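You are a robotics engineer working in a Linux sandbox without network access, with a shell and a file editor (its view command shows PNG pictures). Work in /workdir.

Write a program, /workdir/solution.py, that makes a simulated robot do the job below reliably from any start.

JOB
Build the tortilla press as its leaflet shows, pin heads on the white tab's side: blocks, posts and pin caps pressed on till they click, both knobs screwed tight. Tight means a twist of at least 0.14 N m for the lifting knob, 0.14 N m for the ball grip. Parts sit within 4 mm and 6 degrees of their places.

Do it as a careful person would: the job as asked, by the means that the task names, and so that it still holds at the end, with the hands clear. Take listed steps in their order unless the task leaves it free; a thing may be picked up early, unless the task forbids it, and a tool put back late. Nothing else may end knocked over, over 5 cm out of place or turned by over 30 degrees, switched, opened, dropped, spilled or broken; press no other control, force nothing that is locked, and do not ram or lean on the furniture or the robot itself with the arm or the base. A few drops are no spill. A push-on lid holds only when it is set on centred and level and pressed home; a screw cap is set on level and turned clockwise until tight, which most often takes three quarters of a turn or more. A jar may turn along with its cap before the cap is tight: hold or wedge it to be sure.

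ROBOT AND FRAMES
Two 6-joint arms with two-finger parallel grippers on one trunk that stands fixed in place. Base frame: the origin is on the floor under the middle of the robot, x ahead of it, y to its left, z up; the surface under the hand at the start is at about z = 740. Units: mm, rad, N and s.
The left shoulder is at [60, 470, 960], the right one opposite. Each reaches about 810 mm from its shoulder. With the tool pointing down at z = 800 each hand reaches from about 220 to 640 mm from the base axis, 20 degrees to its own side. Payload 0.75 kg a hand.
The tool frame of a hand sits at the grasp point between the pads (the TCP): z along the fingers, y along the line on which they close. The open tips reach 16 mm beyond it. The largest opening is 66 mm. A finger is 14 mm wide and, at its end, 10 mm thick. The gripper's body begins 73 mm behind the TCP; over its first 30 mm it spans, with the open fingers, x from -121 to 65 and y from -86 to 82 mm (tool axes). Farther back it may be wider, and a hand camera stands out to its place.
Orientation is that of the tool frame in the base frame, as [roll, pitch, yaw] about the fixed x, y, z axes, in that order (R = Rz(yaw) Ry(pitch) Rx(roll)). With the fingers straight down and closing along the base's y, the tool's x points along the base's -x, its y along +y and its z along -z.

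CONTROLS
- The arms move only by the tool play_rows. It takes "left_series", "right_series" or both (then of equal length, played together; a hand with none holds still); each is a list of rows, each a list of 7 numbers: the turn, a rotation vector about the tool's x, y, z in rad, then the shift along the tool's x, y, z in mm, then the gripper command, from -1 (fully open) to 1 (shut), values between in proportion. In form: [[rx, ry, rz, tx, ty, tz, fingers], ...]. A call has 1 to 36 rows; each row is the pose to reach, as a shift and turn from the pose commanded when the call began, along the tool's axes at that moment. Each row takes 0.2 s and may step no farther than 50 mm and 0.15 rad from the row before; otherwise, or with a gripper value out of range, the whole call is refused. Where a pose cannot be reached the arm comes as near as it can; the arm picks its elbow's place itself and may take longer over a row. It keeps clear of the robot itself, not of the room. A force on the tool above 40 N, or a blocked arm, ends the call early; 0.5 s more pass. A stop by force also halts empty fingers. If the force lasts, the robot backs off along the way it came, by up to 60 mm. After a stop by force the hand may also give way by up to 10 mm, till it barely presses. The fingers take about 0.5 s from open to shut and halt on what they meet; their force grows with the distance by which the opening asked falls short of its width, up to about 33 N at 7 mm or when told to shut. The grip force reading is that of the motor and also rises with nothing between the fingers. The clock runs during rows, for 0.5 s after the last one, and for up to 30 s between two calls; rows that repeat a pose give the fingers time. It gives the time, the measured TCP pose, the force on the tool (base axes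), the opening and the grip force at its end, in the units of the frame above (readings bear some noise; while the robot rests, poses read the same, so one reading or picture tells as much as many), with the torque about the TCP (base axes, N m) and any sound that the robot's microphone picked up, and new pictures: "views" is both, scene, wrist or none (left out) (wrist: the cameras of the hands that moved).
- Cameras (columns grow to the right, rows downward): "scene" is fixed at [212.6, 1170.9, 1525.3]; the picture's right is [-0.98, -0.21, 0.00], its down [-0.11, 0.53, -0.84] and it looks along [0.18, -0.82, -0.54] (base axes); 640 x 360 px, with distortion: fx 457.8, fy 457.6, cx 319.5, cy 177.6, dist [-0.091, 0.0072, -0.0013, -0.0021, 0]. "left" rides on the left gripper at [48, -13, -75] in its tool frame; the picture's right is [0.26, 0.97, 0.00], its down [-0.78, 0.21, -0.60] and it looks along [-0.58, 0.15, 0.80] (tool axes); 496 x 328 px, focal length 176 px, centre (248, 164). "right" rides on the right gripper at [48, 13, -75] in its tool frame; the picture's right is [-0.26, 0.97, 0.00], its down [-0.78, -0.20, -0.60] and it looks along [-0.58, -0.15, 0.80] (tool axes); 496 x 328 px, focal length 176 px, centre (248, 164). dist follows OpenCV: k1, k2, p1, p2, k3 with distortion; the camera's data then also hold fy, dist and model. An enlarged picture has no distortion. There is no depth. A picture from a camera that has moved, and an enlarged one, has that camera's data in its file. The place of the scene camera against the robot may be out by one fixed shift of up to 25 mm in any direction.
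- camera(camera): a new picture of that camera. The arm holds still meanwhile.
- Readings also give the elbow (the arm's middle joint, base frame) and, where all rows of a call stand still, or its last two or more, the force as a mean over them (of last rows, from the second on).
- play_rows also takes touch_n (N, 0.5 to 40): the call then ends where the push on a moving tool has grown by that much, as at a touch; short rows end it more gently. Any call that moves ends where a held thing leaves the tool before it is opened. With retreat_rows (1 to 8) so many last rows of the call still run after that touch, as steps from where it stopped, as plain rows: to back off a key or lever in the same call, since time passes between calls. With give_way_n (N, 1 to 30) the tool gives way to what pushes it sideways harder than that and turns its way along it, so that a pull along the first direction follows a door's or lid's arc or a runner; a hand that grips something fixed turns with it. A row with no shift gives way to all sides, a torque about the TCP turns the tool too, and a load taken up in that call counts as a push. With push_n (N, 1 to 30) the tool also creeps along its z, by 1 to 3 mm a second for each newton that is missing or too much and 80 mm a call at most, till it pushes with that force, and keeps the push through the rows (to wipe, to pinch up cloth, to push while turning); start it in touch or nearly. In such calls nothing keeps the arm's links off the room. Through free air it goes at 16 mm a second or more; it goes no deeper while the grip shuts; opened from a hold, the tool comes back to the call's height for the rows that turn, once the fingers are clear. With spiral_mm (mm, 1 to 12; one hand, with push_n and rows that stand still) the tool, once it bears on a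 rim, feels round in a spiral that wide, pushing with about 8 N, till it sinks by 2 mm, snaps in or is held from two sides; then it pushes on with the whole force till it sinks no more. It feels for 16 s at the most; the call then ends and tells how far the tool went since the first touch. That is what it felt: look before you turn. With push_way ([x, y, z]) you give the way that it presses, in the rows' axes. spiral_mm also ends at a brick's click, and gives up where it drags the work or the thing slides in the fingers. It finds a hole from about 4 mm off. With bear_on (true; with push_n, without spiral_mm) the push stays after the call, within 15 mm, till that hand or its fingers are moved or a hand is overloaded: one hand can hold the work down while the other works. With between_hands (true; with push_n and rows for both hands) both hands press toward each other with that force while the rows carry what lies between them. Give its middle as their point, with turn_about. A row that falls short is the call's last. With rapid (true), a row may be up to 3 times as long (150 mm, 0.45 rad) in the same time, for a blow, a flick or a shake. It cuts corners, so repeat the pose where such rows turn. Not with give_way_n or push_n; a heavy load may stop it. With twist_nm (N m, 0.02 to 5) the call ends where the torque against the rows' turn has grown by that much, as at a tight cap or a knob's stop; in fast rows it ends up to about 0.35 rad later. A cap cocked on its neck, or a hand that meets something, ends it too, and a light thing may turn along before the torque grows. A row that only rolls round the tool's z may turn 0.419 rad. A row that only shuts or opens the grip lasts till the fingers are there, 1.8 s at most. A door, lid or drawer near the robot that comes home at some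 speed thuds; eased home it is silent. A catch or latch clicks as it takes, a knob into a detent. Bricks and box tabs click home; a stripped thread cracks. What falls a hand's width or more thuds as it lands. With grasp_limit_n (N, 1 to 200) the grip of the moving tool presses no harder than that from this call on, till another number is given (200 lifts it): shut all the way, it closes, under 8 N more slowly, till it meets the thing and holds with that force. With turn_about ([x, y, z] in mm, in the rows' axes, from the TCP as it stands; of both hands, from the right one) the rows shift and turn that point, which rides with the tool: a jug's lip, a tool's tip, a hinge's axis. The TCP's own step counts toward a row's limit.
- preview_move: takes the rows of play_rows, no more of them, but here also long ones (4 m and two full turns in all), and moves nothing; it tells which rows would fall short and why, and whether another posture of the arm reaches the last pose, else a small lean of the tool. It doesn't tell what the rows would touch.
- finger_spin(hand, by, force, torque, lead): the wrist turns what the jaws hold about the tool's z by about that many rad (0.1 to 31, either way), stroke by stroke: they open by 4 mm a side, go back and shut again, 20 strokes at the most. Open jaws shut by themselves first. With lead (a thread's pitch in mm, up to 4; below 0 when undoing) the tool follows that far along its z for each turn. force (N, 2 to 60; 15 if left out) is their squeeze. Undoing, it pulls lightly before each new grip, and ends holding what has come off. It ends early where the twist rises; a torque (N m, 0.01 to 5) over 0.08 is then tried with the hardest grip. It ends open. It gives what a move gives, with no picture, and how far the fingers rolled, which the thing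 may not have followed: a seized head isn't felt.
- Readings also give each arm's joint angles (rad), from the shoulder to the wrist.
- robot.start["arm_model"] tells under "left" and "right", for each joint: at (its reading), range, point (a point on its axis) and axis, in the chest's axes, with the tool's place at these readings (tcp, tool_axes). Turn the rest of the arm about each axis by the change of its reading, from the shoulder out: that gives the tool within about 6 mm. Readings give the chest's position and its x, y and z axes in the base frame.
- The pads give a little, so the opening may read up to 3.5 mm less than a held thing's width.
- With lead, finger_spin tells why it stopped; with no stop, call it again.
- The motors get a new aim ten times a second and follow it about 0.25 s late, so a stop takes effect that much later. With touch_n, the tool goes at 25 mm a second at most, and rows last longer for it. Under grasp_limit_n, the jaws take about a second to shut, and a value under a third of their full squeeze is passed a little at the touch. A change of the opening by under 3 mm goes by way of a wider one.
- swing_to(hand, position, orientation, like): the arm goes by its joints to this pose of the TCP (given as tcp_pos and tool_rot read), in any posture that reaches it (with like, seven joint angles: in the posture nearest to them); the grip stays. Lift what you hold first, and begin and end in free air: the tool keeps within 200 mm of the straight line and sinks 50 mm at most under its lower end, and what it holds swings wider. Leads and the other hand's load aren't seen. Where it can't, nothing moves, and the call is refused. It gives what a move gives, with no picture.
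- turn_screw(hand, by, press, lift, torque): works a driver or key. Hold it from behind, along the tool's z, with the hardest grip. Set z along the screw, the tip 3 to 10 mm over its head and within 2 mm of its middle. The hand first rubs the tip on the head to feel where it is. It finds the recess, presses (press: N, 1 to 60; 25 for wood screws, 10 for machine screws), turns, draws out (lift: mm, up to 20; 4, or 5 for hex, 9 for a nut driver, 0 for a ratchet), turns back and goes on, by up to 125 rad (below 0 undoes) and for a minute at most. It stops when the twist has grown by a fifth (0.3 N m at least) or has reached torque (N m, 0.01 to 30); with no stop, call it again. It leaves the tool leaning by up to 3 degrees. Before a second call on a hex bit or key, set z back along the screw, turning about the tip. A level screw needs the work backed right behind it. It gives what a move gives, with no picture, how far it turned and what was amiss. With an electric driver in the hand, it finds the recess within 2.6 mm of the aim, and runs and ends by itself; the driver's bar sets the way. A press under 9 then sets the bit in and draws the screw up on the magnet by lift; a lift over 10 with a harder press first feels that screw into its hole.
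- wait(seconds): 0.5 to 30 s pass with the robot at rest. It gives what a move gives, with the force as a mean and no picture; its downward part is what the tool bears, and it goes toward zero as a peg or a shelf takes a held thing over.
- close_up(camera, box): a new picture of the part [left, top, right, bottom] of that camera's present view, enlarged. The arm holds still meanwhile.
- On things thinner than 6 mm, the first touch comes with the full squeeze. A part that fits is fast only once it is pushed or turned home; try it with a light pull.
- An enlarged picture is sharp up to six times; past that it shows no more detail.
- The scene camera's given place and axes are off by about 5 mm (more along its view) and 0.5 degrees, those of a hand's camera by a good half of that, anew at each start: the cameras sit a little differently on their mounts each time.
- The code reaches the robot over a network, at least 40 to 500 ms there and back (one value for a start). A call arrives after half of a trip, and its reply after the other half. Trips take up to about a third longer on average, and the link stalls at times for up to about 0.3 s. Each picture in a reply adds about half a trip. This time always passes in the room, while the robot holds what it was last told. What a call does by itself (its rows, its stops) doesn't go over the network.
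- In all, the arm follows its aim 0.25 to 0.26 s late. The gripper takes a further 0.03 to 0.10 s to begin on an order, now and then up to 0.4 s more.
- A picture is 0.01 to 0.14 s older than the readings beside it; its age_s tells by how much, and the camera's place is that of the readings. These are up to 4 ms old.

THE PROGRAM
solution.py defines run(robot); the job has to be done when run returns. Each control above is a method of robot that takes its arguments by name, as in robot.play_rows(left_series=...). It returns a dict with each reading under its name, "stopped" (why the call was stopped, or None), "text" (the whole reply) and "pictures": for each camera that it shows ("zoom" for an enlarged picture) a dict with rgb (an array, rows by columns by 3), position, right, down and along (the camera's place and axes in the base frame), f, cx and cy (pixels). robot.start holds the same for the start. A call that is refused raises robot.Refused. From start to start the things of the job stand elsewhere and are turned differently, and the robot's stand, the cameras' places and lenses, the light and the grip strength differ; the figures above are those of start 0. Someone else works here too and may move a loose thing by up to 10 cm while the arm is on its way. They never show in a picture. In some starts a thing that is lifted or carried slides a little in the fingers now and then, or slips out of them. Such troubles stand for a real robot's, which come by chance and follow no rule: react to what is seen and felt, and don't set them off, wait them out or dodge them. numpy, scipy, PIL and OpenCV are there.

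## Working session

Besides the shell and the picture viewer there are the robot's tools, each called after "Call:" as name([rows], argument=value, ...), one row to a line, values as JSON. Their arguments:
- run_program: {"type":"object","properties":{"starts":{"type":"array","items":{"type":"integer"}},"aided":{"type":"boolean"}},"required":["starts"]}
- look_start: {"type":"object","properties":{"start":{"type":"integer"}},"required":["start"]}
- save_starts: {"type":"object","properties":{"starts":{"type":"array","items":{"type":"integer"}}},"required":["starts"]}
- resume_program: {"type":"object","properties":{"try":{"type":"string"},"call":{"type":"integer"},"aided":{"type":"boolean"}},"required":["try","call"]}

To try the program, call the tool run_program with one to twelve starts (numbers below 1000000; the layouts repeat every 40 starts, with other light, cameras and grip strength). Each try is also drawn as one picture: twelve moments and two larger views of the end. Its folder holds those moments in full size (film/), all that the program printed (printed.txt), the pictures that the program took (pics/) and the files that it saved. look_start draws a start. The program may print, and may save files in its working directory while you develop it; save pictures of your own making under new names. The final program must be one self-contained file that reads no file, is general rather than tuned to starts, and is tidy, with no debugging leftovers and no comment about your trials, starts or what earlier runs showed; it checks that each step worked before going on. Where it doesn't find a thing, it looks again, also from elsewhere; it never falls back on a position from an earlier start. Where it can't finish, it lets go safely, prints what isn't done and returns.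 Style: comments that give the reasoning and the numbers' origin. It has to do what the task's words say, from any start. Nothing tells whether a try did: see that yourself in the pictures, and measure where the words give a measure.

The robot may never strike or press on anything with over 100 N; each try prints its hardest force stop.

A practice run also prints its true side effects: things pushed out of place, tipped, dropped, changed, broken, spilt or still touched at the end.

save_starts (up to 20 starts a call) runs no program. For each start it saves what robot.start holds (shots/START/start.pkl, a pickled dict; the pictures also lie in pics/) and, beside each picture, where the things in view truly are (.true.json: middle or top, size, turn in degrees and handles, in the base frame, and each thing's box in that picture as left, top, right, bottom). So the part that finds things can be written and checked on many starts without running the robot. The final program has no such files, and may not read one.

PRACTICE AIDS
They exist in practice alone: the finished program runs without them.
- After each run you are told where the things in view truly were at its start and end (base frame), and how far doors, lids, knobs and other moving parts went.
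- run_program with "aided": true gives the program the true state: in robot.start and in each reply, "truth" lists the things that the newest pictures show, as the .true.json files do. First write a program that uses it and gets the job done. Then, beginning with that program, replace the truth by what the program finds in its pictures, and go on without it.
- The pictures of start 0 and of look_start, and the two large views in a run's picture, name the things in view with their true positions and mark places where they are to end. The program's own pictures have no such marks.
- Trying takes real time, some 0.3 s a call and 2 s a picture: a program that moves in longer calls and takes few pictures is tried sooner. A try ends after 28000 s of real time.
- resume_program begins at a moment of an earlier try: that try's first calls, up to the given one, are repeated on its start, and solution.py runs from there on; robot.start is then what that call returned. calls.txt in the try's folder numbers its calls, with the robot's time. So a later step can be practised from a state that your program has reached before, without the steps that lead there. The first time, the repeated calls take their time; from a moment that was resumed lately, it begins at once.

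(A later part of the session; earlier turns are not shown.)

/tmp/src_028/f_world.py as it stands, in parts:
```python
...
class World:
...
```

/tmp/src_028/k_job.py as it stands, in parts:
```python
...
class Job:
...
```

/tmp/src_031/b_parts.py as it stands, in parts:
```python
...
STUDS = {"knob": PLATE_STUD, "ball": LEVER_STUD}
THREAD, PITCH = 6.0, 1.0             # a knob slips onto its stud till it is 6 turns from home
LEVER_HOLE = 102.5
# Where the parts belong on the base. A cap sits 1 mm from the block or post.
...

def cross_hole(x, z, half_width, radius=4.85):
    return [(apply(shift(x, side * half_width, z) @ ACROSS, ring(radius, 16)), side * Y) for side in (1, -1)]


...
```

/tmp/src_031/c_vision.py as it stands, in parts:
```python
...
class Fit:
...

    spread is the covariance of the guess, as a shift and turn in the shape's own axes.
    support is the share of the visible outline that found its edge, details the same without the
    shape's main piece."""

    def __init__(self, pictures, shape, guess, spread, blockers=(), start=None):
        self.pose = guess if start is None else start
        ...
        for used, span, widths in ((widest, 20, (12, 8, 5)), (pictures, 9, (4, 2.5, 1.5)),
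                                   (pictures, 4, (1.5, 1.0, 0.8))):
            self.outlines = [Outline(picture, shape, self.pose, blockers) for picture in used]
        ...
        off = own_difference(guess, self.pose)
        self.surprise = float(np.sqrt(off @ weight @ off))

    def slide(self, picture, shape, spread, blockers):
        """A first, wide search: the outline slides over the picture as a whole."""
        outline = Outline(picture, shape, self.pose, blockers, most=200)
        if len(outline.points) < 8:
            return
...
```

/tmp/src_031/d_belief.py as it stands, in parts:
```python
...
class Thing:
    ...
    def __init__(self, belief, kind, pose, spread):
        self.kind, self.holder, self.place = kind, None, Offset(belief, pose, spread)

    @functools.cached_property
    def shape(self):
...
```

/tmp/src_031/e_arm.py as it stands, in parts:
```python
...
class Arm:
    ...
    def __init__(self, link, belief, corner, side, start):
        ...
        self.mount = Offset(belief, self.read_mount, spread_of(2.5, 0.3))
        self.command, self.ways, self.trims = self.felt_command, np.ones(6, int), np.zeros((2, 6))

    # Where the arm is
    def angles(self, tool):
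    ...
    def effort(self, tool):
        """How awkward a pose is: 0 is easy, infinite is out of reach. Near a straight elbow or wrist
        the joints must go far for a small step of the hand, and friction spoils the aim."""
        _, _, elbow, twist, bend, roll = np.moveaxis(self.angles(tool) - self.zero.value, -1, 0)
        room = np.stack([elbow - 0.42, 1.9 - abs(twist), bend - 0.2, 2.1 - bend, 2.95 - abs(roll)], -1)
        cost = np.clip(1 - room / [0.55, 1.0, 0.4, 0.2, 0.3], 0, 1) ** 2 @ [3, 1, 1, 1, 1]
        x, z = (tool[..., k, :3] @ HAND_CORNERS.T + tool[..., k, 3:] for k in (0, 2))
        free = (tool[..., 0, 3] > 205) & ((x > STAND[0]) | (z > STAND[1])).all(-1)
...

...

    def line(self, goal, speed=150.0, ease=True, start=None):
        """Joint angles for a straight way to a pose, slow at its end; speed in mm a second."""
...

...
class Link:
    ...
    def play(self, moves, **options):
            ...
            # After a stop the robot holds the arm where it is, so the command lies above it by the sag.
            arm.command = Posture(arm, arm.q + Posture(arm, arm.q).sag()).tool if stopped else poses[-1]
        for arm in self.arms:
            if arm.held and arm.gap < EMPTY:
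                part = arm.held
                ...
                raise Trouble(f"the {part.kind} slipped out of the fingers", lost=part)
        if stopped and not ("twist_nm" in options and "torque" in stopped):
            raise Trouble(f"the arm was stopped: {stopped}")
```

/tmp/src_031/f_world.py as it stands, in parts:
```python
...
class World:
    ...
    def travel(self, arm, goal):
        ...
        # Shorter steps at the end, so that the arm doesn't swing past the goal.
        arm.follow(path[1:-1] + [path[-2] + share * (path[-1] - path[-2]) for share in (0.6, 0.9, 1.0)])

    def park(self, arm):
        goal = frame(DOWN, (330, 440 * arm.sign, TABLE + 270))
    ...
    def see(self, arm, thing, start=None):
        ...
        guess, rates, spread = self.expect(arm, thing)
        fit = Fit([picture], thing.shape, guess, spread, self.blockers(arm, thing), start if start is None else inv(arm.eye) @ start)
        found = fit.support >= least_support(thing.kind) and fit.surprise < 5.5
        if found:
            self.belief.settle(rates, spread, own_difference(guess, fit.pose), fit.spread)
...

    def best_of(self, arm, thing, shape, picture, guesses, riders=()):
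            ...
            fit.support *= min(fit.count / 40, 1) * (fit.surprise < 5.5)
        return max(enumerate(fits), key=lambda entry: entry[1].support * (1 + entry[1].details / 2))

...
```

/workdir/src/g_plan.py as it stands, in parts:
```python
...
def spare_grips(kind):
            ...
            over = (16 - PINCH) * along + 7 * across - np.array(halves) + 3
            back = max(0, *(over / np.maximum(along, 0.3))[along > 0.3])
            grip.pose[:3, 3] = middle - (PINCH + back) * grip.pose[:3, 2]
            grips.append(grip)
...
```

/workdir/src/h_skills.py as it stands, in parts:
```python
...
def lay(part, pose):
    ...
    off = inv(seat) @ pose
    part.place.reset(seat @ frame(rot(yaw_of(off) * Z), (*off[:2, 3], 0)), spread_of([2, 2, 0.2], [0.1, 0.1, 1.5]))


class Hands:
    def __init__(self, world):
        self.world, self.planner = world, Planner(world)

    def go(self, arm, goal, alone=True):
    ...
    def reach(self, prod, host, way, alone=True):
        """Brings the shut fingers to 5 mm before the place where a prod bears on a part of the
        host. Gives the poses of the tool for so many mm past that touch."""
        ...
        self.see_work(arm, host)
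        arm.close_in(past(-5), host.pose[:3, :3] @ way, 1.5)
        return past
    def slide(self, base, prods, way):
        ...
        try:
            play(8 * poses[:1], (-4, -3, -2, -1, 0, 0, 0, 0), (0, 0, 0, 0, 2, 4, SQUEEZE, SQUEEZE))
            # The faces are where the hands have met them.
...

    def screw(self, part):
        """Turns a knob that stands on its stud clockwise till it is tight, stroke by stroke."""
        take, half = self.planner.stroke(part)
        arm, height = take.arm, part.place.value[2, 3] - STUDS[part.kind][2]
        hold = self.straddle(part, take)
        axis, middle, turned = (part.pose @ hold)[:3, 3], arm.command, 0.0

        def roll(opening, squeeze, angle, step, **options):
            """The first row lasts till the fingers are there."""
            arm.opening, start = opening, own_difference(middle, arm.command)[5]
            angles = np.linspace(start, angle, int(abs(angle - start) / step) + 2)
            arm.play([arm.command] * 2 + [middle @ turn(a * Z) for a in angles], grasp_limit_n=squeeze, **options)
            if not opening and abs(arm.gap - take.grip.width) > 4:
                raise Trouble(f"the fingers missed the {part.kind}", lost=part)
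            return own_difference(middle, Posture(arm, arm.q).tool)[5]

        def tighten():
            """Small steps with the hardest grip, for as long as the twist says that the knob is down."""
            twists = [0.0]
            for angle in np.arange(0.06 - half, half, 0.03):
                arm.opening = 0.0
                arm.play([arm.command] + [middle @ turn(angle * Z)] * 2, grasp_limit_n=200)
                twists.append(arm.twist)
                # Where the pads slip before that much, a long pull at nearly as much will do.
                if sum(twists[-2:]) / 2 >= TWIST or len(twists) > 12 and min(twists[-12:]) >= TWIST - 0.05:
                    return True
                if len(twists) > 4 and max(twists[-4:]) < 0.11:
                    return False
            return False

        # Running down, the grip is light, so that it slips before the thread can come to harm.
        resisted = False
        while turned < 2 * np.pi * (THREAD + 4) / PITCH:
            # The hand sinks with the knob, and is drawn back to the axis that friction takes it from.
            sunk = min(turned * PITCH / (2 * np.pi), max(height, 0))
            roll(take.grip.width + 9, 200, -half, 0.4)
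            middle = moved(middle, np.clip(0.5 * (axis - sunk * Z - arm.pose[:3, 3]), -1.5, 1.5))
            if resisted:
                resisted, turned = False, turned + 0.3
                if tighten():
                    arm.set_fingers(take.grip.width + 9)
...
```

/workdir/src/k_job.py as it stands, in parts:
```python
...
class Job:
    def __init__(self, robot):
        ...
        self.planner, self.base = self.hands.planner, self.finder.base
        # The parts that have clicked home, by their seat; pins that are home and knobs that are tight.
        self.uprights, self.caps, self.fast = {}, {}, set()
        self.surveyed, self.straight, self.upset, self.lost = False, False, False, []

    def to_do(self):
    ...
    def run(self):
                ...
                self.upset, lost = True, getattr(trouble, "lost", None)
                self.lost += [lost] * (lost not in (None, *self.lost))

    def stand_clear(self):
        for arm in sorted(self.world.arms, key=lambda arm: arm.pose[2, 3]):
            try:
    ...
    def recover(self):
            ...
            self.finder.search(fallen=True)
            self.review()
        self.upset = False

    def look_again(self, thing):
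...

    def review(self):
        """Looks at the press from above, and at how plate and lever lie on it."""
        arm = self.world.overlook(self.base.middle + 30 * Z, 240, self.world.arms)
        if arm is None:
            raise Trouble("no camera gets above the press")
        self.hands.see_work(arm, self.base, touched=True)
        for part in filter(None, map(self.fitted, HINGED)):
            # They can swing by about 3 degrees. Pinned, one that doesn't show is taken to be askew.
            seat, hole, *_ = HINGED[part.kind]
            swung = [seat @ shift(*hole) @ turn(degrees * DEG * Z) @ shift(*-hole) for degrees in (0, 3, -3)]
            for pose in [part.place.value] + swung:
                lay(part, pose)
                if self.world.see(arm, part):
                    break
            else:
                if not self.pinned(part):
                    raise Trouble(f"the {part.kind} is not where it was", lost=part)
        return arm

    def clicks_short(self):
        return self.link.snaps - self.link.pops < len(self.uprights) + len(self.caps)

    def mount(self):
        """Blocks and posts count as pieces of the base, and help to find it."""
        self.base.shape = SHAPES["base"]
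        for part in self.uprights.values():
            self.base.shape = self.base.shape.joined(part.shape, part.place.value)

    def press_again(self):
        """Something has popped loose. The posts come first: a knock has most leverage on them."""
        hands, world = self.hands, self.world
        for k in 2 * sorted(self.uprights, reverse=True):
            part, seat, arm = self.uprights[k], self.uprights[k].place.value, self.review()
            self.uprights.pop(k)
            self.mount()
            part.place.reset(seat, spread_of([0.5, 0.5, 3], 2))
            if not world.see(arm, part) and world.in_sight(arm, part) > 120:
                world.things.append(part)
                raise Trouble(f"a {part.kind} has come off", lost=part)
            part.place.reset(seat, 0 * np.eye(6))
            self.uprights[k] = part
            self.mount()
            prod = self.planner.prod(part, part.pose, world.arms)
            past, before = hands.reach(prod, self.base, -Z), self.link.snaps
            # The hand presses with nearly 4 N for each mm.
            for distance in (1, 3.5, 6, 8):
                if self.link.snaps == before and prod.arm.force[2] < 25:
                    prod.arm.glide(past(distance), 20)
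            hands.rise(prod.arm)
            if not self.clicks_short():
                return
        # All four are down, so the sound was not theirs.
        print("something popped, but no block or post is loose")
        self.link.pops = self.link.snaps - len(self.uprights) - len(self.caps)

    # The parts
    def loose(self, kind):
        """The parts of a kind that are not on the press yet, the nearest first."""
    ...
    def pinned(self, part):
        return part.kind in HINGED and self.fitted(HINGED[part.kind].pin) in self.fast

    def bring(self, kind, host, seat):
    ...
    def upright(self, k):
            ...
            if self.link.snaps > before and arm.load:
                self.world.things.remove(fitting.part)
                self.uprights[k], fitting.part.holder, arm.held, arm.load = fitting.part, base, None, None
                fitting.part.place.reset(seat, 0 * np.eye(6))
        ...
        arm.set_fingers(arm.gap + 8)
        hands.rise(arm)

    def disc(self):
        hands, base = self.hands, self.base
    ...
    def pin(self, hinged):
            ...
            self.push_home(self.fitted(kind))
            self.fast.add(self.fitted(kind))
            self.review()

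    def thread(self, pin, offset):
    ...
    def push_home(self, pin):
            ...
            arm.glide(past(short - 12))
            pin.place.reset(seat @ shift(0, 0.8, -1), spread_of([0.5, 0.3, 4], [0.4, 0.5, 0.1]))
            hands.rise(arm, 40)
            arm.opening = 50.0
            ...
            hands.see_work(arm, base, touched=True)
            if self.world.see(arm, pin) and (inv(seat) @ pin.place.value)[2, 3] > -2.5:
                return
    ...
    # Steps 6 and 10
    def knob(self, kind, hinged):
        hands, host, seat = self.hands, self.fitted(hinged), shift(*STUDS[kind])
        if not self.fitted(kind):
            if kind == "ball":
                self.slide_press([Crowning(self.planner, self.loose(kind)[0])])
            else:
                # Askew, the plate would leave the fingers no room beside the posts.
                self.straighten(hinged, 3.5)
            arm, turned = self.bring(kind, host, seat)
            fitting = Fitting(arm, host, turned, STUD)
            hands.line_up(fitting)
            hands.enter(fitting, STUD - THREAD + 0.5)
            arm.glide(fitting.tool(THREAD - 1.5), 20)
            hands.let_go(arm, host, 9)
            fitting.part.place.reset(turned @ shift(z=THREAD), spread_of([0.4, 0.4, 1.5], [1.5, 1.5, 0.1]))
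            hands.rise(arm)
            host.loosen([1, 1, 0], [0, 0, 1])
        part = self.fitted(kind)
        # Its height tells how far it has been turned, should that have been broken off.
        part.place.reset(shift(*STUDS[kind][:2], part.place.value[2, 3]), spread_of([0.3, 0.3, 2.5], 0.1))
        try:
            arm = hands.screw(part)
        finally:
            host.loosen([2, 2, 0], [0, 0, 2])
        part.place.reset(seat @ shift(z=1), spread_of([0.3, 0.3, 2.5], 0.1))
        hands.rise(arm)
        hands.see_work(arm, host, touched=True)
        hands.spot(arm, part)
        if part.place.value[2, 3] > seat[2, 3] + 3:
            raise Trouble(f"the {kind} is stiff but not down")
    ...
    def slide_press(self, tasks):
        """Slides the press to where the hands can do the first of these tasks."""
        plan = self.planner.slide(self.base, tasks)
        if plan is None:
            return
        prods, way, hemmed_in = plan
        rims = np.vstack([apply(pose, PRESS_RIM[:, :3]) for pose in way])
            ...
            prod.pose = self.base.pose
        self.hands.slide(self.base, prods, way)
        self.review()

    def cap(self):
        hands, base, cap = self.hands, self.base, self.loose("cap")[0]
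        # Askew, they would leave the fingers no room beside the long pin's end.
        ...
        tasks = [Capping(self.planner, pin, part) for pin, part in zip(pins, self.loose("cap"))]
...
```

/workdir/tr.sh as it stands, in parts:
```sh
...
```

```bash
cd /workdir; grep -n "TROUBLE" runs/031_start9/trace.txt | cut -c1-140 | head -8; cat > /tmp/ci.py <<'E'
import sys,pickle; sys.path.insert(0,'/workdir/dev')
from harness import *
M=pickle.load(open(f'/workdir/runs/{sys.argv[1]}/moves.pkl','rb'))
for m in M:
    if int(sys.argv[2])<=m['n']<=int(sys.argv[3]): print(m['n'],m['side'],m['by'],'q',m['q'].round(2),'cmd-q',((m['cmd'][-1]-m['q'])*1000).round(0),'back',((m['cmd'][2]-m['cmd'][-1])*1000).round(0) if len(m['cmd'])>3 else '',m['F'])
E
```

```text
535: 407  649.2 #### TROUBLE Trouble('the plate is not where it was') see_work:211 < knob:339
629: 468  744.7 #### TROUBLE Trouble('the fingers missed the lever') grasp:93 < pick:105 < fetch:156 < bring:167 < lever:223
1012: 636 1055.7 #### TROUBLE Trouble("something is in the hand's way") close_in:255 < reach:320 < cap:379
1067: 674 1125.3 #### TROUBLE Trouble("something is in the hand's way") close_in:255 < come_down:77 < straddle:85 < grasp:90 < pick:105 < fe
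1093: 684 1144.2 #### TROUBLE Trouble("something is in the hand's way") close_in:255 < come_down:77 < straddle:85 < grasp:90 < pick:105 < fe
1119: 694 1163.2 #### TROUBLE Trouble("something is in the hand's way") close_in:255 < come_down:77 < straddle:85 < grasp:90 < pick:105 < fe
1145: 704 1182.3 #### TROUBLE Trouble("something is in the hand's way") close_in:255 < come_down:77 < straddle:85 < grasp:90 < pick:105 < fe
1171: 714 1201.6 #### TROUBLE Trouble("something is in the hand's way") close_in:255 < come_down:77 < straddle:85 < grasp:90 < pick:105 < fe
```

```bash
cd /workdir; python3 /tmp/ci.py 031_start9 668 685; F=1 W=150 ./tr.sh 031_start9 664 674 | grep -v '  = ' | head; echo; F=1 W=130 ./tr.sh 031_start9 402 407 | grep -E 'fit|truth plate|glide'; grep -E "TROUBLE" runs/031_start4/trace.txt | cut -c1-150 | head -5
```

```text
670 left follow q [0.4  0.96 0.85 0.18 1.38 1.28] cmd-q [  3.  21. -71.   4.  32. -14.] back [  248.  -643.   811.  -173.  -199. -1014.] [-1.6  1.3  2.7]
672 left close_in q [0.4  1.   0.89 0.18 1.29 1.26] cmd-q [  4.  24. -75.   2.  36. -11.] back [ 15. -46. -25. -15.  22.  16.] [-3.8  1.6  2.8]
673 left close_in q [0.4  1.01 0.88 0.18 1.3  1.27] cmd-q [  4.  30. -85.   4.  45. -10.] back [ 15. -46. -25. -15.  22.  16.] [ 3.1 -1.8  2.9]
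674 left close_in q [0.4  1.02 0.87 0.19 1.31 1.27] cmd-q [  6.  25. -75.  -3.  40. -11.] back [ 15. -46. -25. -15.  22.  16.] [ 3.3 -2.   2.3]
675 left glide q [0.39 0.92 0.87 0.18 1.41 1.28] cmd-q [  5. -15. -76.   1.  31.  -9.] back [  -0.   59.   43.    4. -100.  -21.] [ 1.  -0.8 -6.2]
676 left follow q [ 0.66  0.41  1.32 -0.02  1.42  0.63] cmd-q [  4. -25. -23.  -2.  11. -30.] back [-202.  380. -333.  154.   -8.  487.] [10.7 -8.6  0. ]
680 left follow q [0.4  0.95 0.85 0.18 1.37 1.28] cmd-q [  3.  23. -80.   4.  31. -12.] back [ 189. -432.  391. -149.   11. -494.] [-15.6   6.5  -0.3]
682 left close_in q [0.4  1.01 0.9  0.19 1.29 1.25] cmd-q [  6.  21. -83.  -1.  41. -11.] back [ 15. -46. -25. -15.  22.  16.] [-3.2  1.6  2. ]
683 left close_in q [0.41 1.02 0.88 0.18 1.3  1.27] cmd-q [  4.  22. -78.   4.  41. -12.] back [ 15. -46. -25. -15.  22.  16.] [-6.5  2.7  2. ]
684 left close_in q [0.4  1.02 0.87 0.18 1.31 1.27] cmd-q [  6.  24. -76.  -1.  36. -11.] back [ 15. -46. -25. -15.  22.  16.] [-0.3 -0.8  1.4]
685 left glide q [0.4  0.92 0.88 0.18 1.41 1.28] cmd-q [  3. -10. -85.   1.  38. -12.] back [  -0.   59.   43.    4. -100.  -21.] [-0.1 -0.8 -4.1]
664 truth lever [429,176,818] -34.0 0 [802,834]
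664 fingers left 0 gap 19.3
665 fingers left 29.3 gap 29.6
666 glide left [364 219.3 870.9] left [0.9 -0.5 2] F [0.7 0.3 -5.4] 
667 glide left [363.1 219.8 918.9] left [1.3 0.1 1.9] F [0.4 -0.6 -6] 
668 fit base ok sup 0.88 sur 0.4 det 0.86 n 316 d [-0.2 -0.2 0.2] [0.1 0 0]
669 fit lever ok sup 0.92 sur 1.1 det 0.54 n 168 d [0.6 0 -0.7] [0.1 -0.1 -0.1]
669 left lever hole [-0.1 -0.2] tail [-0.1 0.3] TRUE hole [1 -0.3] tail [1 -0.3]
669 slide_press (Capping Capping Crowning)
669 slide base8 (Capping Capping Crowning)

402 truth plate [425,133,783] -91.0 0 [764,802]
404 glide left [373.1 78.3 856] left [1.8 0.2 3] F [-0.2 -0.2 -6.3] 
405 fit base ok sup 0.85 sur 0.8 det 0.82 n 345 d [0.2 0.6 0] [0.2 -0 -0]
406 fit plate FAIL sup 0.55 sur 4.3 det 0.32 n 341 d [1.9 -4.9 2.6] [0.4 -0.4 -0.6]
407 fit plate FAIL sup 0.57 sur 4.0 det 0.34 n 308 d [1.9 -4.9 2.5] [0.4 -0.4 -0.7]
 173  233.7 #### TROUBLE Trouble('the post has slid in the fingers') set_down:171 < fetch:159 < bring:167 < upright:176
 726 1286.4 #### TROUBLE Trouble("something is in the hand's way") close_in:255 < come_down:77 < straddle:85 < grasp:90 < pick:105 < fetch:156 < cap:3
 750 1338.7 #### TROUBLE Trouble("something is in the hand's way") close_in:255 < come_down:77 < straddle:85 < grasp:90 < pick:105 < fetch:156 < cap:3
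 760 1358.8 #### TROUBLE Trouble("something is in the hand's way") close_in:255 < come_down:77 < straddle:85 < grasp:90 < pick:105 < fetch:156 < cap:3
 770 1379.0 #### TROUBLE Trouble("something is in the hand's way") close_in:255 < come_down:77 < straddle:85 < grasp:90 < pick:105 < fetch:156 < cap:3
```

```bash
cd /workdir; cat > /tmp/fc.py <<'E'
import sys,pickle,types; sys.path.insert(0,'/workdir/dev')
from harness import *
for run in sys.argv[1:]:
    M=pickle.load(open(f'/workdir/runs/{run}/moves.pkl','rb'))
    for side,sign in (('left',1),('right',-1)):
        arm=types.SimpleNamespace(sign=sign,shoulder=np.array([60,470.*sign,960]))
        D=[]
        for m in M:
            if m['side']==side:
                p=P.Posture(arm,m['q']); felt=P.Posture(arm,m['q']+p.sag()-m['strain']).tool; c=P.Posture(arm,m['cmd'][-1]).tool
                D.append((m['n'],*P.own_difference(c,felt)))
        D=np.array(D); out=[]
        for k in range(0,len(D),25):
            d=np.median(D[k:k+25],0); out.append(f'{int(d[0])}:{np.linalg.norm(d[1:4]):.1f}/{np.linalg.norm(d[4:])/P.DEG:.1f}')
        print(run,side,' '.join(out))
E
python3 /tmp/fc.py 031_start9 031_start4 031_start7 031_start13 031_start6
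```

```text
031_start9 left 79:2.2/0.2 169:1.9/0.3 211:3.2/0.4 273:1.8/0.3 336:3.0/0.3 366:2.8/0.3 391:2.3/0.2 425:1.0/1.2 465:3.6/1.4 503:1.6/1.5 587:0.8/1.5 653:1.9/1.6 690:5.8/1.3 724:6.1/1.4
031_start9 right 118:0.5/0.2 158:1.5/0.1 310:1.4/0.2 575:1.4/0.2 634:3.4/0.3
031_start4 left 86:2.2/0.3 190:2.0/0.5 229:2.3/0.2 270:1.9/0.3 329:3.2/0.4 369:4.0/0.4 417:3.6/0.5 442:3.9/0.4 467:3.3/0.4 492:1.3/1.1 531:2.0/1.4 593:2.5/1.4 636:1.4/1.4 752:7.7/1.4 794:8.2/1.4
031_start4 right 102:1.0/0.2 165:1.3/0.2 566:0.7/0.1 667:1.4/0.2 719:1.1/0.3
031_start7 left 75:1.7/0.2 168:3.0/0.4 202:12.3/0.6 228:13.7/0.5
031_start7 right 123:0.1/0.2 153:3.0/0.1
031_start13 left 82:1.7/0.2 123:1.2/0.1 164:1.6/0.2 199:1.4/0.2 262:0.8/0.3 305:2.8/0.6 348:1.9/0.3 392:1.3/0.3 456:1.4/0.1 481:1.3/0.1 506:1.0/0.2 544:2.6/0.2 584:0.8/0.4 622:0.9/0.3 663:1.0/0.4 729:0.2/0.5 803:1.2/0.5 891:1.4/0.4 935:1.3/0.5 1013:1.3/0.5 1082:2.2/0.4 1150:1.8/0.2 1209:2.4/0.4 1280:2.6/0.4 1357:1.7/0.4 1394:2.1/0.4 1433:1.8/0.4 1468:1.8/0.2
031_start13 right 250:2.4/0.4 689:3.8/0.4 819:1.1/0.1 880:1.6/0.1 1004:1.7/0.2 1065:1.9/0.2
031_start6 left 79:4.1/0.3 135:4.7/0.3 199:1.8/0.2 241:6.9/0.8 296:5.0/0.5 333:2.7/0.4 391:3.9/0.3 429:3.0/0.4 454:4.0/0.3 479:4.1/0.5 509:1.9/0.9 550:0.9/0.8 587:1.3/0.7 635:0.9/0.2 674:1.4/0.4 784:1.7/0.2 860:0.2/0.3 920:0.5/0.2 962:0.7/0.5 1029:1.6/0.7
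031_start6 right 104:2.0/0.1 276:1.5/0.2 678:2.9/0.3 748:2.4/0.1 811:1.4/0.1 876:2.6/0.1
```

```bash
cd /workdir; cat > /tmp/fc2.py <<'E'
import sys,pickle,types; sys.path.insert(0,'/workdir/dev')
from harness import *
np.set_printoptions(precision=1,suppress=True)
for run in sys.argv[1:]:
    M=pickle.load(open(f'/workdir/runs/{run}/moves.pkl','rb'))
    for side,sign in (('left',1),('right',-1)):
        arm=types.SimpleNamespace(sign=sign,shoulder=np.array([60,470.*sign,960]))
        for by in ('follow','close_in','glide'):
            D=[]
            for m in M:
                if m['side']==side and m['by']==by and m['n']<380:
                    p=P.Posture(arm,m['q']); felt=P.Posture(arm,m['q']+p.sag()-m['strain']).tool; c=P.Posture(arm,m['cmd'][-1]).tool
                    d=P.difference(c,felt); D.append(np.r_[d[:3],d[3:]/P.DEG])
            if len(D)>3: D=np.array(D); print(run,side,by,len(D),'mean',D.mean(0),'sd',D.std(0),'step',np.diff(D,axis=0).std(0)/1.41)
E
python3 /tmp/fc2.py 031_start9 031_start10 030_start8
```

```text
031_start9 left follow 24 mean [ 1.4  0.1  1.6 -0.1 -0.2 -0.1] sd [1.6 1.5 1.6 0.2 0.2 0.3] step [1.8 1.4 1.5 0.2 0.2 0.4]
031_start9 left close_in 37 mean [ 2.3  0.2  2.6 -0.2 -0.4 -0. ] sd [1.6 1.4 1.8 0.2 0.2 0.3] step [1.8 1.6 1.7 0.2 0.2 0.4]
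031_start9 left glide 44 mean [ 1.4  0.5  1.4 -0.1 -0.2 -0.1] sd [2.2 1.8 3.7 0.4 0.5 0.3] step [2.3 1.7 3.6 0.4 0.5 0.3]
031_start9 right follow 16 mean [-0.8  0.6 -0.7 -0.2  0.   0.1] sd [1.1 1.  1.4 0.1 0.2 0.2] step [1.3 1.1 1.4 0.2 0.1 0.3]
031_start9 right close_in 20 mean [-0.5  0.2  0.8  0.1 -0.3 -0.1] sd [1.4 1.8 2.  0.2 0.3 0.3] step [1.5 1.8 2.3 0.2 0.3 0.3]
031_start9 right glide 21 mean [-0.7 -1.2 -2.6 -0.2  0.1 -0.2] sd [2.7 1.6 4.5 0.5 0.4 0.4] step [3.1 1.8 4.4 0.5 0.4 0.5]
031_start10 left follow 27 mean [-1.2 -2.1  0.5 -0.  -0.1 -0.3] sd [1.5 1.2 1.9 0.2 0.2 0.3] step [1.7 1.5 1.7 0.2 0.2 0.3]
031_start10 left close_in 39 mean [-0.9 -1.9  1.2 -0.3 -0.2 -0.1] sd [1.7 1.6 1.9 0.2 0.2 0.3] step [1.9 1.8 1.6 0.2 0.2 0.3]
031_start10 left glide 51 mean [-1.4 -2.2 -0.1 -0.1 -0.  -0.2] sd [1.8 1.9 3.1 0.3 0.3 0.3] step [1.9 2.  2.9 0.3 0.3 0.3]
031_start10 right follow 19 mean [ 0.2 -1.7 -0.9 -0.2  0.1 -0.1] sd [0.7 0.9 1.3 0.2 0.1 0.3] step [0.8 1.  1.2 0.3 0.1 0.3]
031_start10 right close_in 20 mean [ 0.7 -2.4 -1.5 -0.   0.1 -0.2] sd [1.2 0.9 1.  0.2 0.2 0.3] step [1.2 0.9 1.2 0.2 0.2 0.3]
031_start10 right glide 24 mean [-0.7 -2.1 -3.2 -0.2  0.4 -0.2] sd [2.8 1.6 5.7 0.5 0.5 0.4] step [2.5 1.8 4.6 0.4 0.5 0.3]
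030_start8 left follow 21 mean [-0.9 -0.3 -1.1  0.2  0.2 -0.3] sd [1.5 1.6 1.7 0.2 0.2 0.3] step [1.7 1.7 1.5 0.2 0.2 0.3]
030_start8 left close_in 50 mean [-0.9 -0.8  0.4 -0.2  0.  -0.3] sd [1.8 1.8 2.1 0.4 0.2 0.3] step [1.7 1.7 1.6 0.2 0.2 0.3]
030_start8 left glide 55 mean [-2.  -0.4 -1.3  0.1  0.3 -0.4] sd [2.  2.5 3.7 0.6 0.4 0.3] step [2.2 2.3 4.  0.6 0.4 0.3]
030_start8 right follow 16 mean [ 2.4 -1.6  1.1  0.1 -0.1 -0.4] sd [2.  1.7 2.1 0.3 0.2 0.2] step [1.9 1.9 2.4 0.3 0.2 0.2]
030_start8 right close_in 23 mean [ 3.3 -1.   2.4  0.3 -0.3 -0.4] sd [1.7 1.3 2.1 0.2 0.2 0.3] step [2.1 1.  2.1 0.2 0.2 0.3]
030_start8 right glide 21 mean [ 1.9 -1.2  0.1 -0.  -0.1 -0.3] sd [2.1 2.5 4.8 0.5 0.4 0.4] step [1.9 2.8 4.8 0.5 0.4 0.4]
```

```bash
cd /workdir; grep -E "fit plate" runs/031_start4/trace.txt | awk '$1>690 && $1<730' | sed -E 's/ +/ /g; s/ sd .*//' | head -6; python3 mont.py /tmp/m.jpg 3 0.85 runs/031_start9/ov/0406_plate.jpg runs/031_start6/ov/0949_plate.jpg $(ls runs/031_start4/ov/07[01]*_plate.jpg | head -1)
```

```text
 699 1233.4 fit plate FAIL sup 0.43 sur 4.7 det 0.37 n 313 d [1. 3.5 7. ] [-0.1 0.3 1.7]
 700 1233.4 fit plate FAIL sup 0.53 sur 1.3 det 0.60 n 305 d [ 0.8 -0.4 1.7] [-0. 0.1 -0.5]
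 701 1233.4 fit plate FAIL sup 0.42 sur 4.5 det 0.37 n 317 d [ 0.6 -0.1 6.7] [-0.1 0.2 -1.1]
 702 1233.4 fit plate ok sup 0.68 sur 2.3 det 0.59 n 296 d [1. 2.9 0. ] [ 0.1 -0.2 2.2]
```

View /tmp/m.jpg

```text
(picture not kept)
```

```bash
cd /workdir; cat > /tmp/e1.py <<'E'
import sys; sys.path.insert(0,'/workdir/dev')
from ed import *
# parts
sub('src/b_parts.py','''THREAD, PITCH = 6.0, 1.0             # a knob slips onto its stud till it is 6 turns from home
''','''THREADS = {"knob": 6, "ball": 4}     # each slips onto its stud till it is so many turns from home
PITCH = 1.0
''','''def cross_hole(''','''def swung(kind, degrees):
    """A swing of the plate or the lever round its hole. The pins' play allows about 3 degrees."""
    return shift(*HINGED[kind].hole) @ turn(degrees * DEG * Z) @ shift(*-HINGED[kind].hole)


def cross_hole(''')
# vision
sub('src/c_vision.py','''    support is the share of the visible outline that found its edge, details the same without the
    shape's main piece."""

    def __init__(self, pictures, shape, guess, spread, blockers=(), start=None):''','''    The search begins at start, if that is given, and stays within a few pixels of it if near is set.
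    support is the share of the visible outline that found its edge, details the same without the
    shape's main piece."""

    def __init__(self, pictures, shape, guess, spread, blockers=(), start=None, near=False):''',
'''                                   (pictures, 4, (1.5, 1.0, 0.8))):''','''                                   (pictures, 4, (1.5, 1.0, 0.8)))[near:]:''',
'''        self.surprise = float(np.sqrt(off @ weight @ off))
''','''        self.surprise = float(np.sqrt(off @ weight @ off))

    @property
    def merit(self):
        return self.support * (1 + self.details / 2) * (self.surprise < 5.5)
''')
sub('src/d_belief.py','''        self.kind, self.holder, self.place = kind, None, Offset(belief, pose, spread)
''','''        self.kind, self.holder, self.place = kind, None, Offset(belief, pose, spread)
        self.turned = 0.0   # how far it has been screwed on, at the most
''')
# arm
sub('src/e_arm.py','''        self.command, self.ways, self.trims = self.felt_command, np.ones(6, int), np.zeros((2, 6))
''','''        self.command, self.ways, self.trims = self.felt_command, np.ones(6, int), np.zeros((2, 6))
        self.rests, self.setbacks = 1, []
''','''        the joints must go far for a small step of the hand, and friction spoils the aim."""
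        _, _, elbow, twist, bend, roll = np.moveaxis(self.angles(tool) - self.zero.value, -1, 0)
        room = np.stack([elbow - 0.42, 1.9 - abs(twist), bend - 0.2, 2.1 - bend, 2.95 - abs(roll)], -1)
        cost = np.clip(1 - room / [0.55, 1.0, 0.4, 0.2, 0.3], 0, 1) ** 2 @ [3, 1, 1, 1, 1]
''','''        the joints must go far for a small step of the hand, and friction spoils the aim. The other
        limits lie just inside the joints' ranges. Where things went wrong more than once, it counts too."""
        _, lean, elbow, twist, bend, roll = np.moveaxis(self.angles(tool) - self.zero.value, -1, 0)
        room = np.stack([1.19 - lean, elbow - 0.42, 1.9 - abs(twist), bend - 0.2, 2.1 - bend, 2.95 - abs(roll)], -1)
        cost = np.clip(1 - room / [0.08, 0.55, 1.0, 0.4, 0.2, 0.3], 0, 1) ** 2 @ [1, 3, 1, 1, 1, 1]
        alike = sum(np.exp(-(((tool - pose)[..., :3, :] / (0.4, 0.4, 0.4, 70)) ** 2).sum((-1, -2))) for pose in self.setbacks)
        cost += 2.5 * np.maximum(alike - 1, 0)
''','''    def line(self, goal,''','''    def take_stock(self):
        """Rows count from the pose last commanded, which the robot doesn't tell. The forces show it
        within 2 mm at each rest, so it is the mean of those, begun anew after a stop."""
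        self.rests += 1
        self.command = between(self.command, self.felt_command, max(1 / self.rests, 0.15))

    def line(self, goal,''','''            arm.command = Posture(arm, arm.q + Posture(arm, arm.q).sag()).tool if stopped else poses[-1]
''','''            arm.command = Posture(arm, arm.q + Posture(arm, arm.q).sag()).tool if stopped else poses[-1]
            arm.rests *= not stopped
''','''        if stopped and not ("twist_nm" in options and "torque" in stopped):''','''        if stopped:''')
# world
sub('src/f_world.py','''for share in (0.6, 0.9, 1.0)])
''','''for share in (0.6, 0.9, 1.0)])
        arm.take_stock()
''','''        fit = Fit([picture], thing.shape, guess, spread, self.blockers(arm, thing), start if start is None else inv(arm.eye) @ start)
        found = fit.support >= least_support(thing.kind) and fit.surprise < 5.5
''','''        fitting = functools.partial(Fit, [picture], thing.shape, guess, spread, self.blockers(arm, thing))
        fits = [fitting(start if start is None else inv(arm.eye) @ start)]
        # On the press, plate and lever lie on their own colour, and other edges draw a wide search off.
        if thing.kind in HINGED and isinstance(thing.holder, Thing):
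            fits += [fitting(guess @ swung(thing.kind, degrees), near=True) for degrees in np.arange(-4.5, 5, 1.5)]
        fit = max(fits, key=lambda fit: fit.merit)
        found = fit.support >= least_support(thing.kind) - 0.08 * (fit.details > 0.5) and fit.surprise < 5.5
''','''key=lambda entry: entry[1].support * (1 + entry[1].details / 2))''','''key=lambda entry: entry[1].merit)''')
sub('src/g_plan.py','''            back = max(0, *(over / np.maximum(along, 0.3))[along > 0.3])
''','''            # A round part has to be taken across its middle all the same.
            back = np.clip((over / np.maximum(along, 0.3))[along > 0.3].max(), 0, 3 if kind in ROUND else 12)
''')
# skills
sub('src/h_skills.py','''        """Brings the shut fingers to 5 mm before''','''        """Brings the shut fingers to 11 mm before''','''        arm.close_in(past(-5), host.pose[:3, :3] @ way, 1.5)''','''        arm.close_in(past(-11), host.pose[:3, :3] @ way, 1.5)''',
'''            play(8 * poses[:1], (-4, -3, -2, -1, 0, 0, 0, 0), (0, 0, 0, 0, 2, 4, SQUEEZE, SQUEEZE))''','''            play(10 * poses[:1], (-8, -6, -4, -3, -2, -1, 0, 0, 0, 0), 6 * (0,) + (2, 4, SQUEEZE, SQUEEZE))''',
'''    part.place.reset(seat @ frame(rot(yaw_of(off) * Z), (*off[:2, 3], 0)), spread_of([2, 2, 0.2], [0.1, 0.1, 1.5]))
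''','''    part.place.reset(seat @ frame(rot(yaw_of(off) * Z), (*off[:2, 3], 0)), spread_of([2, 2, 0.2], [0.1, 0.1, 1.5]))


def shake(part):
    """The plate or the lever may have swung round its hole."""
    part.place.loosen(carried(spread_of([1, 0.7, 0], [0, 0, 2.5]), shift(*-HINGED[part.kind].hole)))
''')
s=open('src/h_skills.py').read(); s=s[:s.index('    def screw(self, part):')]
s+='''    def screw(self, part):
        """Turns a knob that stands on its stud clockwise till it is tight, stroke by stroke. Most of
        the way it runs under a light grip. But pads that go on round a knob that is down roll it out
        sideways, hard enough to tear the posts off. So the last radian goes in small steps."""
        take, half = self.planner.stroke(part)
        arm, width, thread = take.arm, take.grip.width, 2 * np.pi * THREADS[part.kind]
        hold = self.straddle(part, take)
        axis, middle, first = (part.pose @ hold)[:3, 3], arm.command, min(part.turned, thread)

        def roll(opening, squeeze, angle, step):
            """The first row lasts till the fingers are there."""
            arm.opening, start = opening, own_difference(middle, arm.command)[5]
            angles = np.linspace(start, angle, int(abs(angle - start) / step) + 2)
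            arm.play([middle @ turn(a * Z) for a in (start, *angles, angle)], grasp_limit_n=squeeze)
            if not opening and abs(arm.gap - width) > 4:
                raise Trouble(f"the fingers missed the {part.kind}", lost=part)

        def tighten():
            """One stroke with the hardest grip. The twist rises by 0.1 N m in 0.15 rad once the knob is down."""
            angle, twists = -half, [0.0]
            while angle < half:
                step = 0.03 if twists[-1] > 0.11 else 0.07
                angle, part.turned = angle + step, part.turned + step
                roll(0.0, 200, angle, 0.1)
                twists.append(arm.twist)
                # Where the pads slip before that much, a long pull at nearly as much will do.
                if sum(twists[-2:]) / 2 >= TWIST or len(twists) > 12 and min(twists[-12:]) >= TWIST - 0.05:
                    return True
            return False

        while part.turned < 2 * thread:
            # The hand sinks with the knob, and is drawn back to the axis that friction takes it from.
            sunk = (min(part.turned, thread) - first) * PITCH / (2 * np.pi)
            roll(width + 9, 200, -half, 0.4)
            middle = moved(middle, np.clip(0.5 * (axis - sunk * Z - arm.pose[:3, 3]), -1.5, 1.5))
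            stroke = min(2 * half, thread - 0.9 - part.turned)
            if stroke > 0.1:
                part.turned += stroke
                roll(0.0, 240 / width, stroke - half, 0.28)
            elif tighten():
                arm.set_fingers(width + 9)
                return arm
        part.turned = thread
        raise Trouble(f"the {part.kind} doesn't get tight")
'''
open('src/h_skills.py','w').write(s)
# job
sub('src/k_job.py','''        self.surveyed, self.straight, self.upset, self.lost = False, False, False, []
''','''        self.surveyed = self.just_slid = self.straight = self.upset = False
        self.lost = []
''','''                self.lost += [lost] * (lost not in (None, *self.lost))
''','''                self.lost += [lost] * (lost not in (None, *self.lost))
                for arm in self.world.arms:
                    arm.setbacks += [arm.pose] * int(arm.pose[2, 3] < TABLE + 150)
''')
cut('src/k_job.py','    def review(self):','    def clicks_short(self):','''    def review(self):
        """Looks at the press from above: at how plate and lever lie on it, and whether a pin that has
        no cap yet has crept out."""
        self.mount()
        arm = self.world.overlook(self.base.middle + 30 * Z, 240, self.world.arms)
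        if arm is None:
            raise Trouble("no camera gets above the press")
        self.hands.see_work(arm, self.base, touched=True)
        for part in filter(None, map(self.fitted, HINGED)):
            # One that is pinned and doesn't show is taken to be askew.
            for pose in [part.place.value] + [HINGED[part.kind].seat @ swung(part.kind, degrees) for degrees in (0, 3)]:
                lay(part, pose)
                shake(part)
                if self.world.see(arm, part):
                    break
            else:
                if not self.pinned(part):
                    raise Trouble(f"the {part.kind} is not where it was", lost=part)
        for pin in [pin for pin in self.fast if pin.kind in PIN_LENGTH and pin.kind not in self.caps]:
            if self.gap_at_head(arm, pin, np.nan) > 4:
                self.fast.remove(pin)
        return arm

    def gap_at_head(self, arm, pin, unseen):
        """How far a pin that should be home is from that."""
        seat = PIN_SEATS[pin.kind]
        pin.place.reset(seat @ shift(0, 0.8, -1), spread_of([0.5, 0.3, 4], [0.4, 0.5, 0.1]))
        return -(inv(seat) @ pin.place.value)[2, 3] if self.world.see(arm, pin) else unseen

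''')
cut('src/k_job.py','    def mount(self):','    # The parts\n','''    def mount(self):
        """Blocks and posts count as pieces of the base and help to find it, unless one may be loose."""
        parts, self.base.shape = list(self.uprights.values()), SHAPES["base"]
        self.world.things = [thing for thing in self.world.things if thing not in parts] + parts * self.clicks_short()
        for part in parts * (not self.clicks_short()):
            self.base.shape = self.base.shape.joined(part.shape, part.place.value)

    def press_again(self):
        """Something has popped loose. The posts come first: a knock has most leverage on them."""
        hands, world = self.hands, self.world
        for k in 2 * sorted(self.uprights, reverse=True):
            part, seat, arm = self.uprights[k], self.uprights[k].place.value, self.review()
            part.place.reset(seat, spread_of([0.5, 0.5, 3], [2, 6, 2]))
            if not (self.pinned(part) or world.see(arm, part)) and world.in_sight(arm, part) > 120:
                del self.uprights[k]
                raise Trouble(f"a {part.kind} has come off", lost=part)
            part.place.reset(seat, 0 * np.eye(6))
            try:
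                prod = self.planner.prod(part, part.pose, world.arms)
            except Trouble:
                continue
            past, before = hands.reach(prod, self.base, -Z), self.link.snaps
            # The hand presses with nearly 4 N for each mm.
            for distance in (1, 3.5, 6, 8):
                if self.link.snaps == before and prod.arm.force[2] < 25:
                    prod.arm.glide(past(distance), 20)
            hands.rise(prod.arm)
            if not self.clicks_short():
                break
        else:
            print("something popped, but pressing on the blocks and posts gave no click")
            self.link.pops = self.link.snaps - len(self.uprights) - len(self.caps)
        self.review()

''')
sub('src/k_job.py','''        return part.kind in HINGED and self.fitted(HINGED[part.kind].pin) in self.fast
''','''        """Whether a pin or its thread keeps a part on the press."""
        pin = {"plate": "long pin", "block": "long pin", "lever": "short pin", "post": "short pin"}.get(part.kind)
        return self.fitted(pin) is not None or part.turned > 2 * np.pi
''','''                self.world.things.remove(fitting.part)
                self.uprights[k]''','''                self.uprights[k]''','''            self.fast.add(self.fitted(kind))
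            self.review()
''','''            self.review()
            self.fast.add(self.fitted(kind))
''','''            pin.place.reset(seat @ shift(0, 0.8, -1), spread_of([0.5, 0.3, 4], [0.4, 0.5, 0.1]))
            hands.rise(arm, 40)''','''            pin.place.value = seat
            hands.rise(arm, 40)''','''            if self.world.see(arm, pin) and (inv(seat) @ pin.place.value)[2, 3] > -2.5:''','''            if self.gap_at_head(arm, pin, np.inf) < 2.5:''')
cut('src/k_job.py','    def knob(self, kind, hinged):','        hands.rise(arm)\n        hands.see_work(arm, host, touched=True)\n        hands.spot','''    def knob(self, kind, hinged):
        hands, host, seat, height = self.hands, self.fitted(hinged), shift(*STUDS[kind]), PITCH * THREADS[kind]
        if not self.fitted(kind):
            if kind == "knob":
                # Askew, the plate would leave the fingers no room beside the posts.
                self.straighten(hinged, 3.5)
            elif self.slide_press([Crowning(self.planner, self.loose(kind)[0])]):
                return
            arm, turned = self.bring(kind, host, seat)
            fitting = Fitting(arm, host, turned, STUD)
            hands.line_up(fitting)
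            hands.enter(fitting, 6)
            # It stays on only if it bears on the thread's start when it is let go.
            for past in (1.5, 2.5, 3.5):
                arm.glide(fitting.tool(height - past), 20)
                if fitting.short() > height - past + 1.2 and arm.force[2] > 5:
                    break
            hands.let_go(arm, host, 9)
            fitting.part.turned = 0.0
            hands.rise(arm)
            shake(host)
        part = self.fitted(kind)
        part.place.reset(seat @ shift(z=max(height - PITCH * part.turned / (2 * np.pi), 0)), spread_of([0.3, 0.3, 1.5], 0.1))
        try:
            arm = hands.screw(part)
        finally:
            shake(host)
        part.place.reset(seat @ shift(z=1), spread_of([0.3, 0.3, 2.5], 0.1))
''')
sub('src/k_job.py','''        """Slides the press to where the hands can do the first of these tasks."""
        plan = self.planner.slide(self.base, tasks)
        if plan is None:
            return
''','''        """Slides the press to where the hands can do the first of these tasks, and tells whether it did.
        That shakes its parts, so the step begins anew; then it is tried as the press stands."""
        plan, self.just_slid = None if self.just_slid else self.planner.slide(self.base, tasks), False
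        if plan is None:
            return False
''','''        self.hands.slide(self.base, prods, way)
        self.review()
''','''        self.hands.slide(self.base, prods, way)
        self.review()
        self.just_slid = True
        return True
''','''        self.slide_press(tasks + [Crowning(self.planner, ball) for ball in self.loose("ball")])
''','''        if self.slide_press(tasks + [Crowning(self.planner, ball) for ball in self.loose("ball")]):
            return
''')
E
python3 /tmp/e1.py; grep -n "THREAD\b" src/*.py dev/mock.py; ls dev | tr '\n' ' ' | cut -c1-600; grep -n "twist\|turn" dev/mock.py | head -20
```

```text
__pycache__ an1.py an10.py an11.py an12.py an13.py an14.py an2.py an20.py an21.py an22.py an23.py an3.py an30.py an31.py an32.py an33.py an34.py an35.py an36.py an4.py an40.py an41.py an42.py an5.py an50.py an51.py an52.py an53.py an6.py an7.py an8.py an9.py dbg1.py dbg2.py dbg3.py dry.py dry2.py dry3.py dry4.py dry5.py ed.py ex.py exp026.py harness.py load.py mock.py refit.py shp.py shp2.py shp3.py shp4.py shp5.py surv.py t1.py t2.py t3.py t4.py vz.py 
9:    def __init__(s,n): s.start=pickle.load(open(f'/workdir/shots/{n}/start.pkl','rb')); s.r={k:v for k,v in s.start.items() if k!='pictures'}; s.cmd={}; s.done=set(); s.turned=0; s.width=0
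28:                if 'twist_nm' in k: s.turned+=abs(R[-1][2])
29:                if s.turned>19: r[a.side+'_torque']=[0,0,.3]
30:            else: s.turned=0
33:        r['clock']=s.r['clock']+.2*len(next(v for x,v in k.items() if 'series' in x))+.6; s.r=r; return r
34:    def close_up(s,camera,box): return dict(pictures=dict(zoom=s.start['pictures'][camera]),text='')
40:    def come_down(self,*a): S.width=a[-1]; return g(self,*a)
```

```bash
cd /workdir; python3 - <<'E'
import sys; sys.path.insert(0,'/workdir/dev')
from ed import *
sub('src/k_job.py','''                del self.uprights[k]
''','''                del self.uprights[k]
                part.ride_on(None)
''')
sub('dev/mock.py','''if 'twist_nm' in k: s.turned+=abs(R[-1][2])''','''if 'grasp_limit_n' in k: s.turned=getattr(S,'screwing',None) and S.screwing.turned/P.THREADS[S.screwing.kind]*3.05 or 0''')
E
sed -n 22,60p dev/mock.py | cut -c1-220; head -c 900 dev/refit.py
```

```text
                if c[2]<.25 or abs(c[5])>3.1 or abs(c[3])>2.05 or c[4]>2.2: log('OUT OF REACH',a.side,x[:3,3],c); break
            r[a.side+'_tcp_pos']=t[:3,3]; r[a.side+'_tool_rot']=Rotation.from_matrix(t[:3,:3]).as_euler('xyz')
            names=[x.name for x in traceback.extract_stack()]
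            r[a.side+'_finger_gap']=a.opening if a.opening else (S.width-.5 if a.held or 'grasp' in names or 'screw' in names or 'centre' in names else 0)
            r[a.side+'_torque']=[0,0,0]; r[a.side+'_wrist_force']=[0,0,0]
            if 'screw' in names:
                if 'grasp_limit_n' in k: s.turned=getattr(S,'screwing',None) and S.screwing.turned/P.THREADS[S.screwing.kind]*3.05 or 0
                if s.turned>19: r[a.side+'_torque']=[0,0,.3]
            else: s.turned=0
            f=a.fitting
            if f and f.part not in s.done and a.held is f.part and (f.part.kind in('block','post') and f.short()<2 or sum('series' in x for x in k)==2): s.done.add(f.part); r['text']='heard: snap'
        r['clock']=s.r['clock']+.2*len(next(v for x,v in k.items() if 'series' in x))+.6; s.r=r; return r
    def close_up(s,camera,box): return dict(pictures=dict(zoom=s.start['pictures'][camera]),text='')
if __name__=='__main__':
    World.see=lambda *a,**k:True; World.find_fingers=lambda *a:True
    def survey(J): cheat(J,n); a=J.world.arms[1]; a.tint=table_tint(a.shoot().rgb); J.finder.find_corner(a); print('corner',J.world.corner,'base',J.base.pose[:2,3]); J.surveyed=True
    Job.survey=survey; trace_all()
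    g=Hands.come_down
    def come_down(self,*a): S.width=a[-1]; return g(self,*a)
    Hands.come_down=come_down
    os.makedirs('/tmp/mock',exist_ok=True)
    for n in map(int,sys.argv[1:]):
        S.truth={}; S.world=None; S.n=0; S.log=open(f'/tmp/mock/{n}.txt','w',buffering=1); t=time.time()
        try: run(Proxy(Mock(n))); print(n,S.n,round(S.clock),'cpu',round(time.time()-t),flush=True)
        except Exception: print(n); traceback.print_exc(limit=-5)
"""refit.py run kind [first last]: fits again with the present code, and draws v/m.png"""
import sys,json; sys.path.insert(0,'/workdir/dev')
from harness import *
from prog import *
sys.path.insert(0,'/workdir'); from mont import mont
from PIL import Image
def picture(run,n,tint):
    fs=sorted(glob.glob(f'/workdir/runs/{run}/pics/*_zoom.json'),key=lambda f:int(f.split('/')[-1].split('_')[0]))
    calls=[int(l.split()[0].rstrip(':.')) for l in open(f'/workdir/runs/{run}/calls.txt') if 'close_up' in l]
    calls=calls[-len(fs):]; f=fs[calls.index(n)]
    d=json.load(open(f)); d['rgb']=np.array(Image.open(f[:-4]+'png').convert('RGB')); return Picture(d,tint)
def cases(run,kind,a=0,b=1e9):
    for r in pickle.load(open(f'/workdir/runs/{run}/fits.pkl','rb')):
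        if r['kind']==kind and a<=r['pics'][0][0]<=b:
            pics=[picture(run,n,t) for n,t,_ in r['pics']]
            bl=[(fing
```

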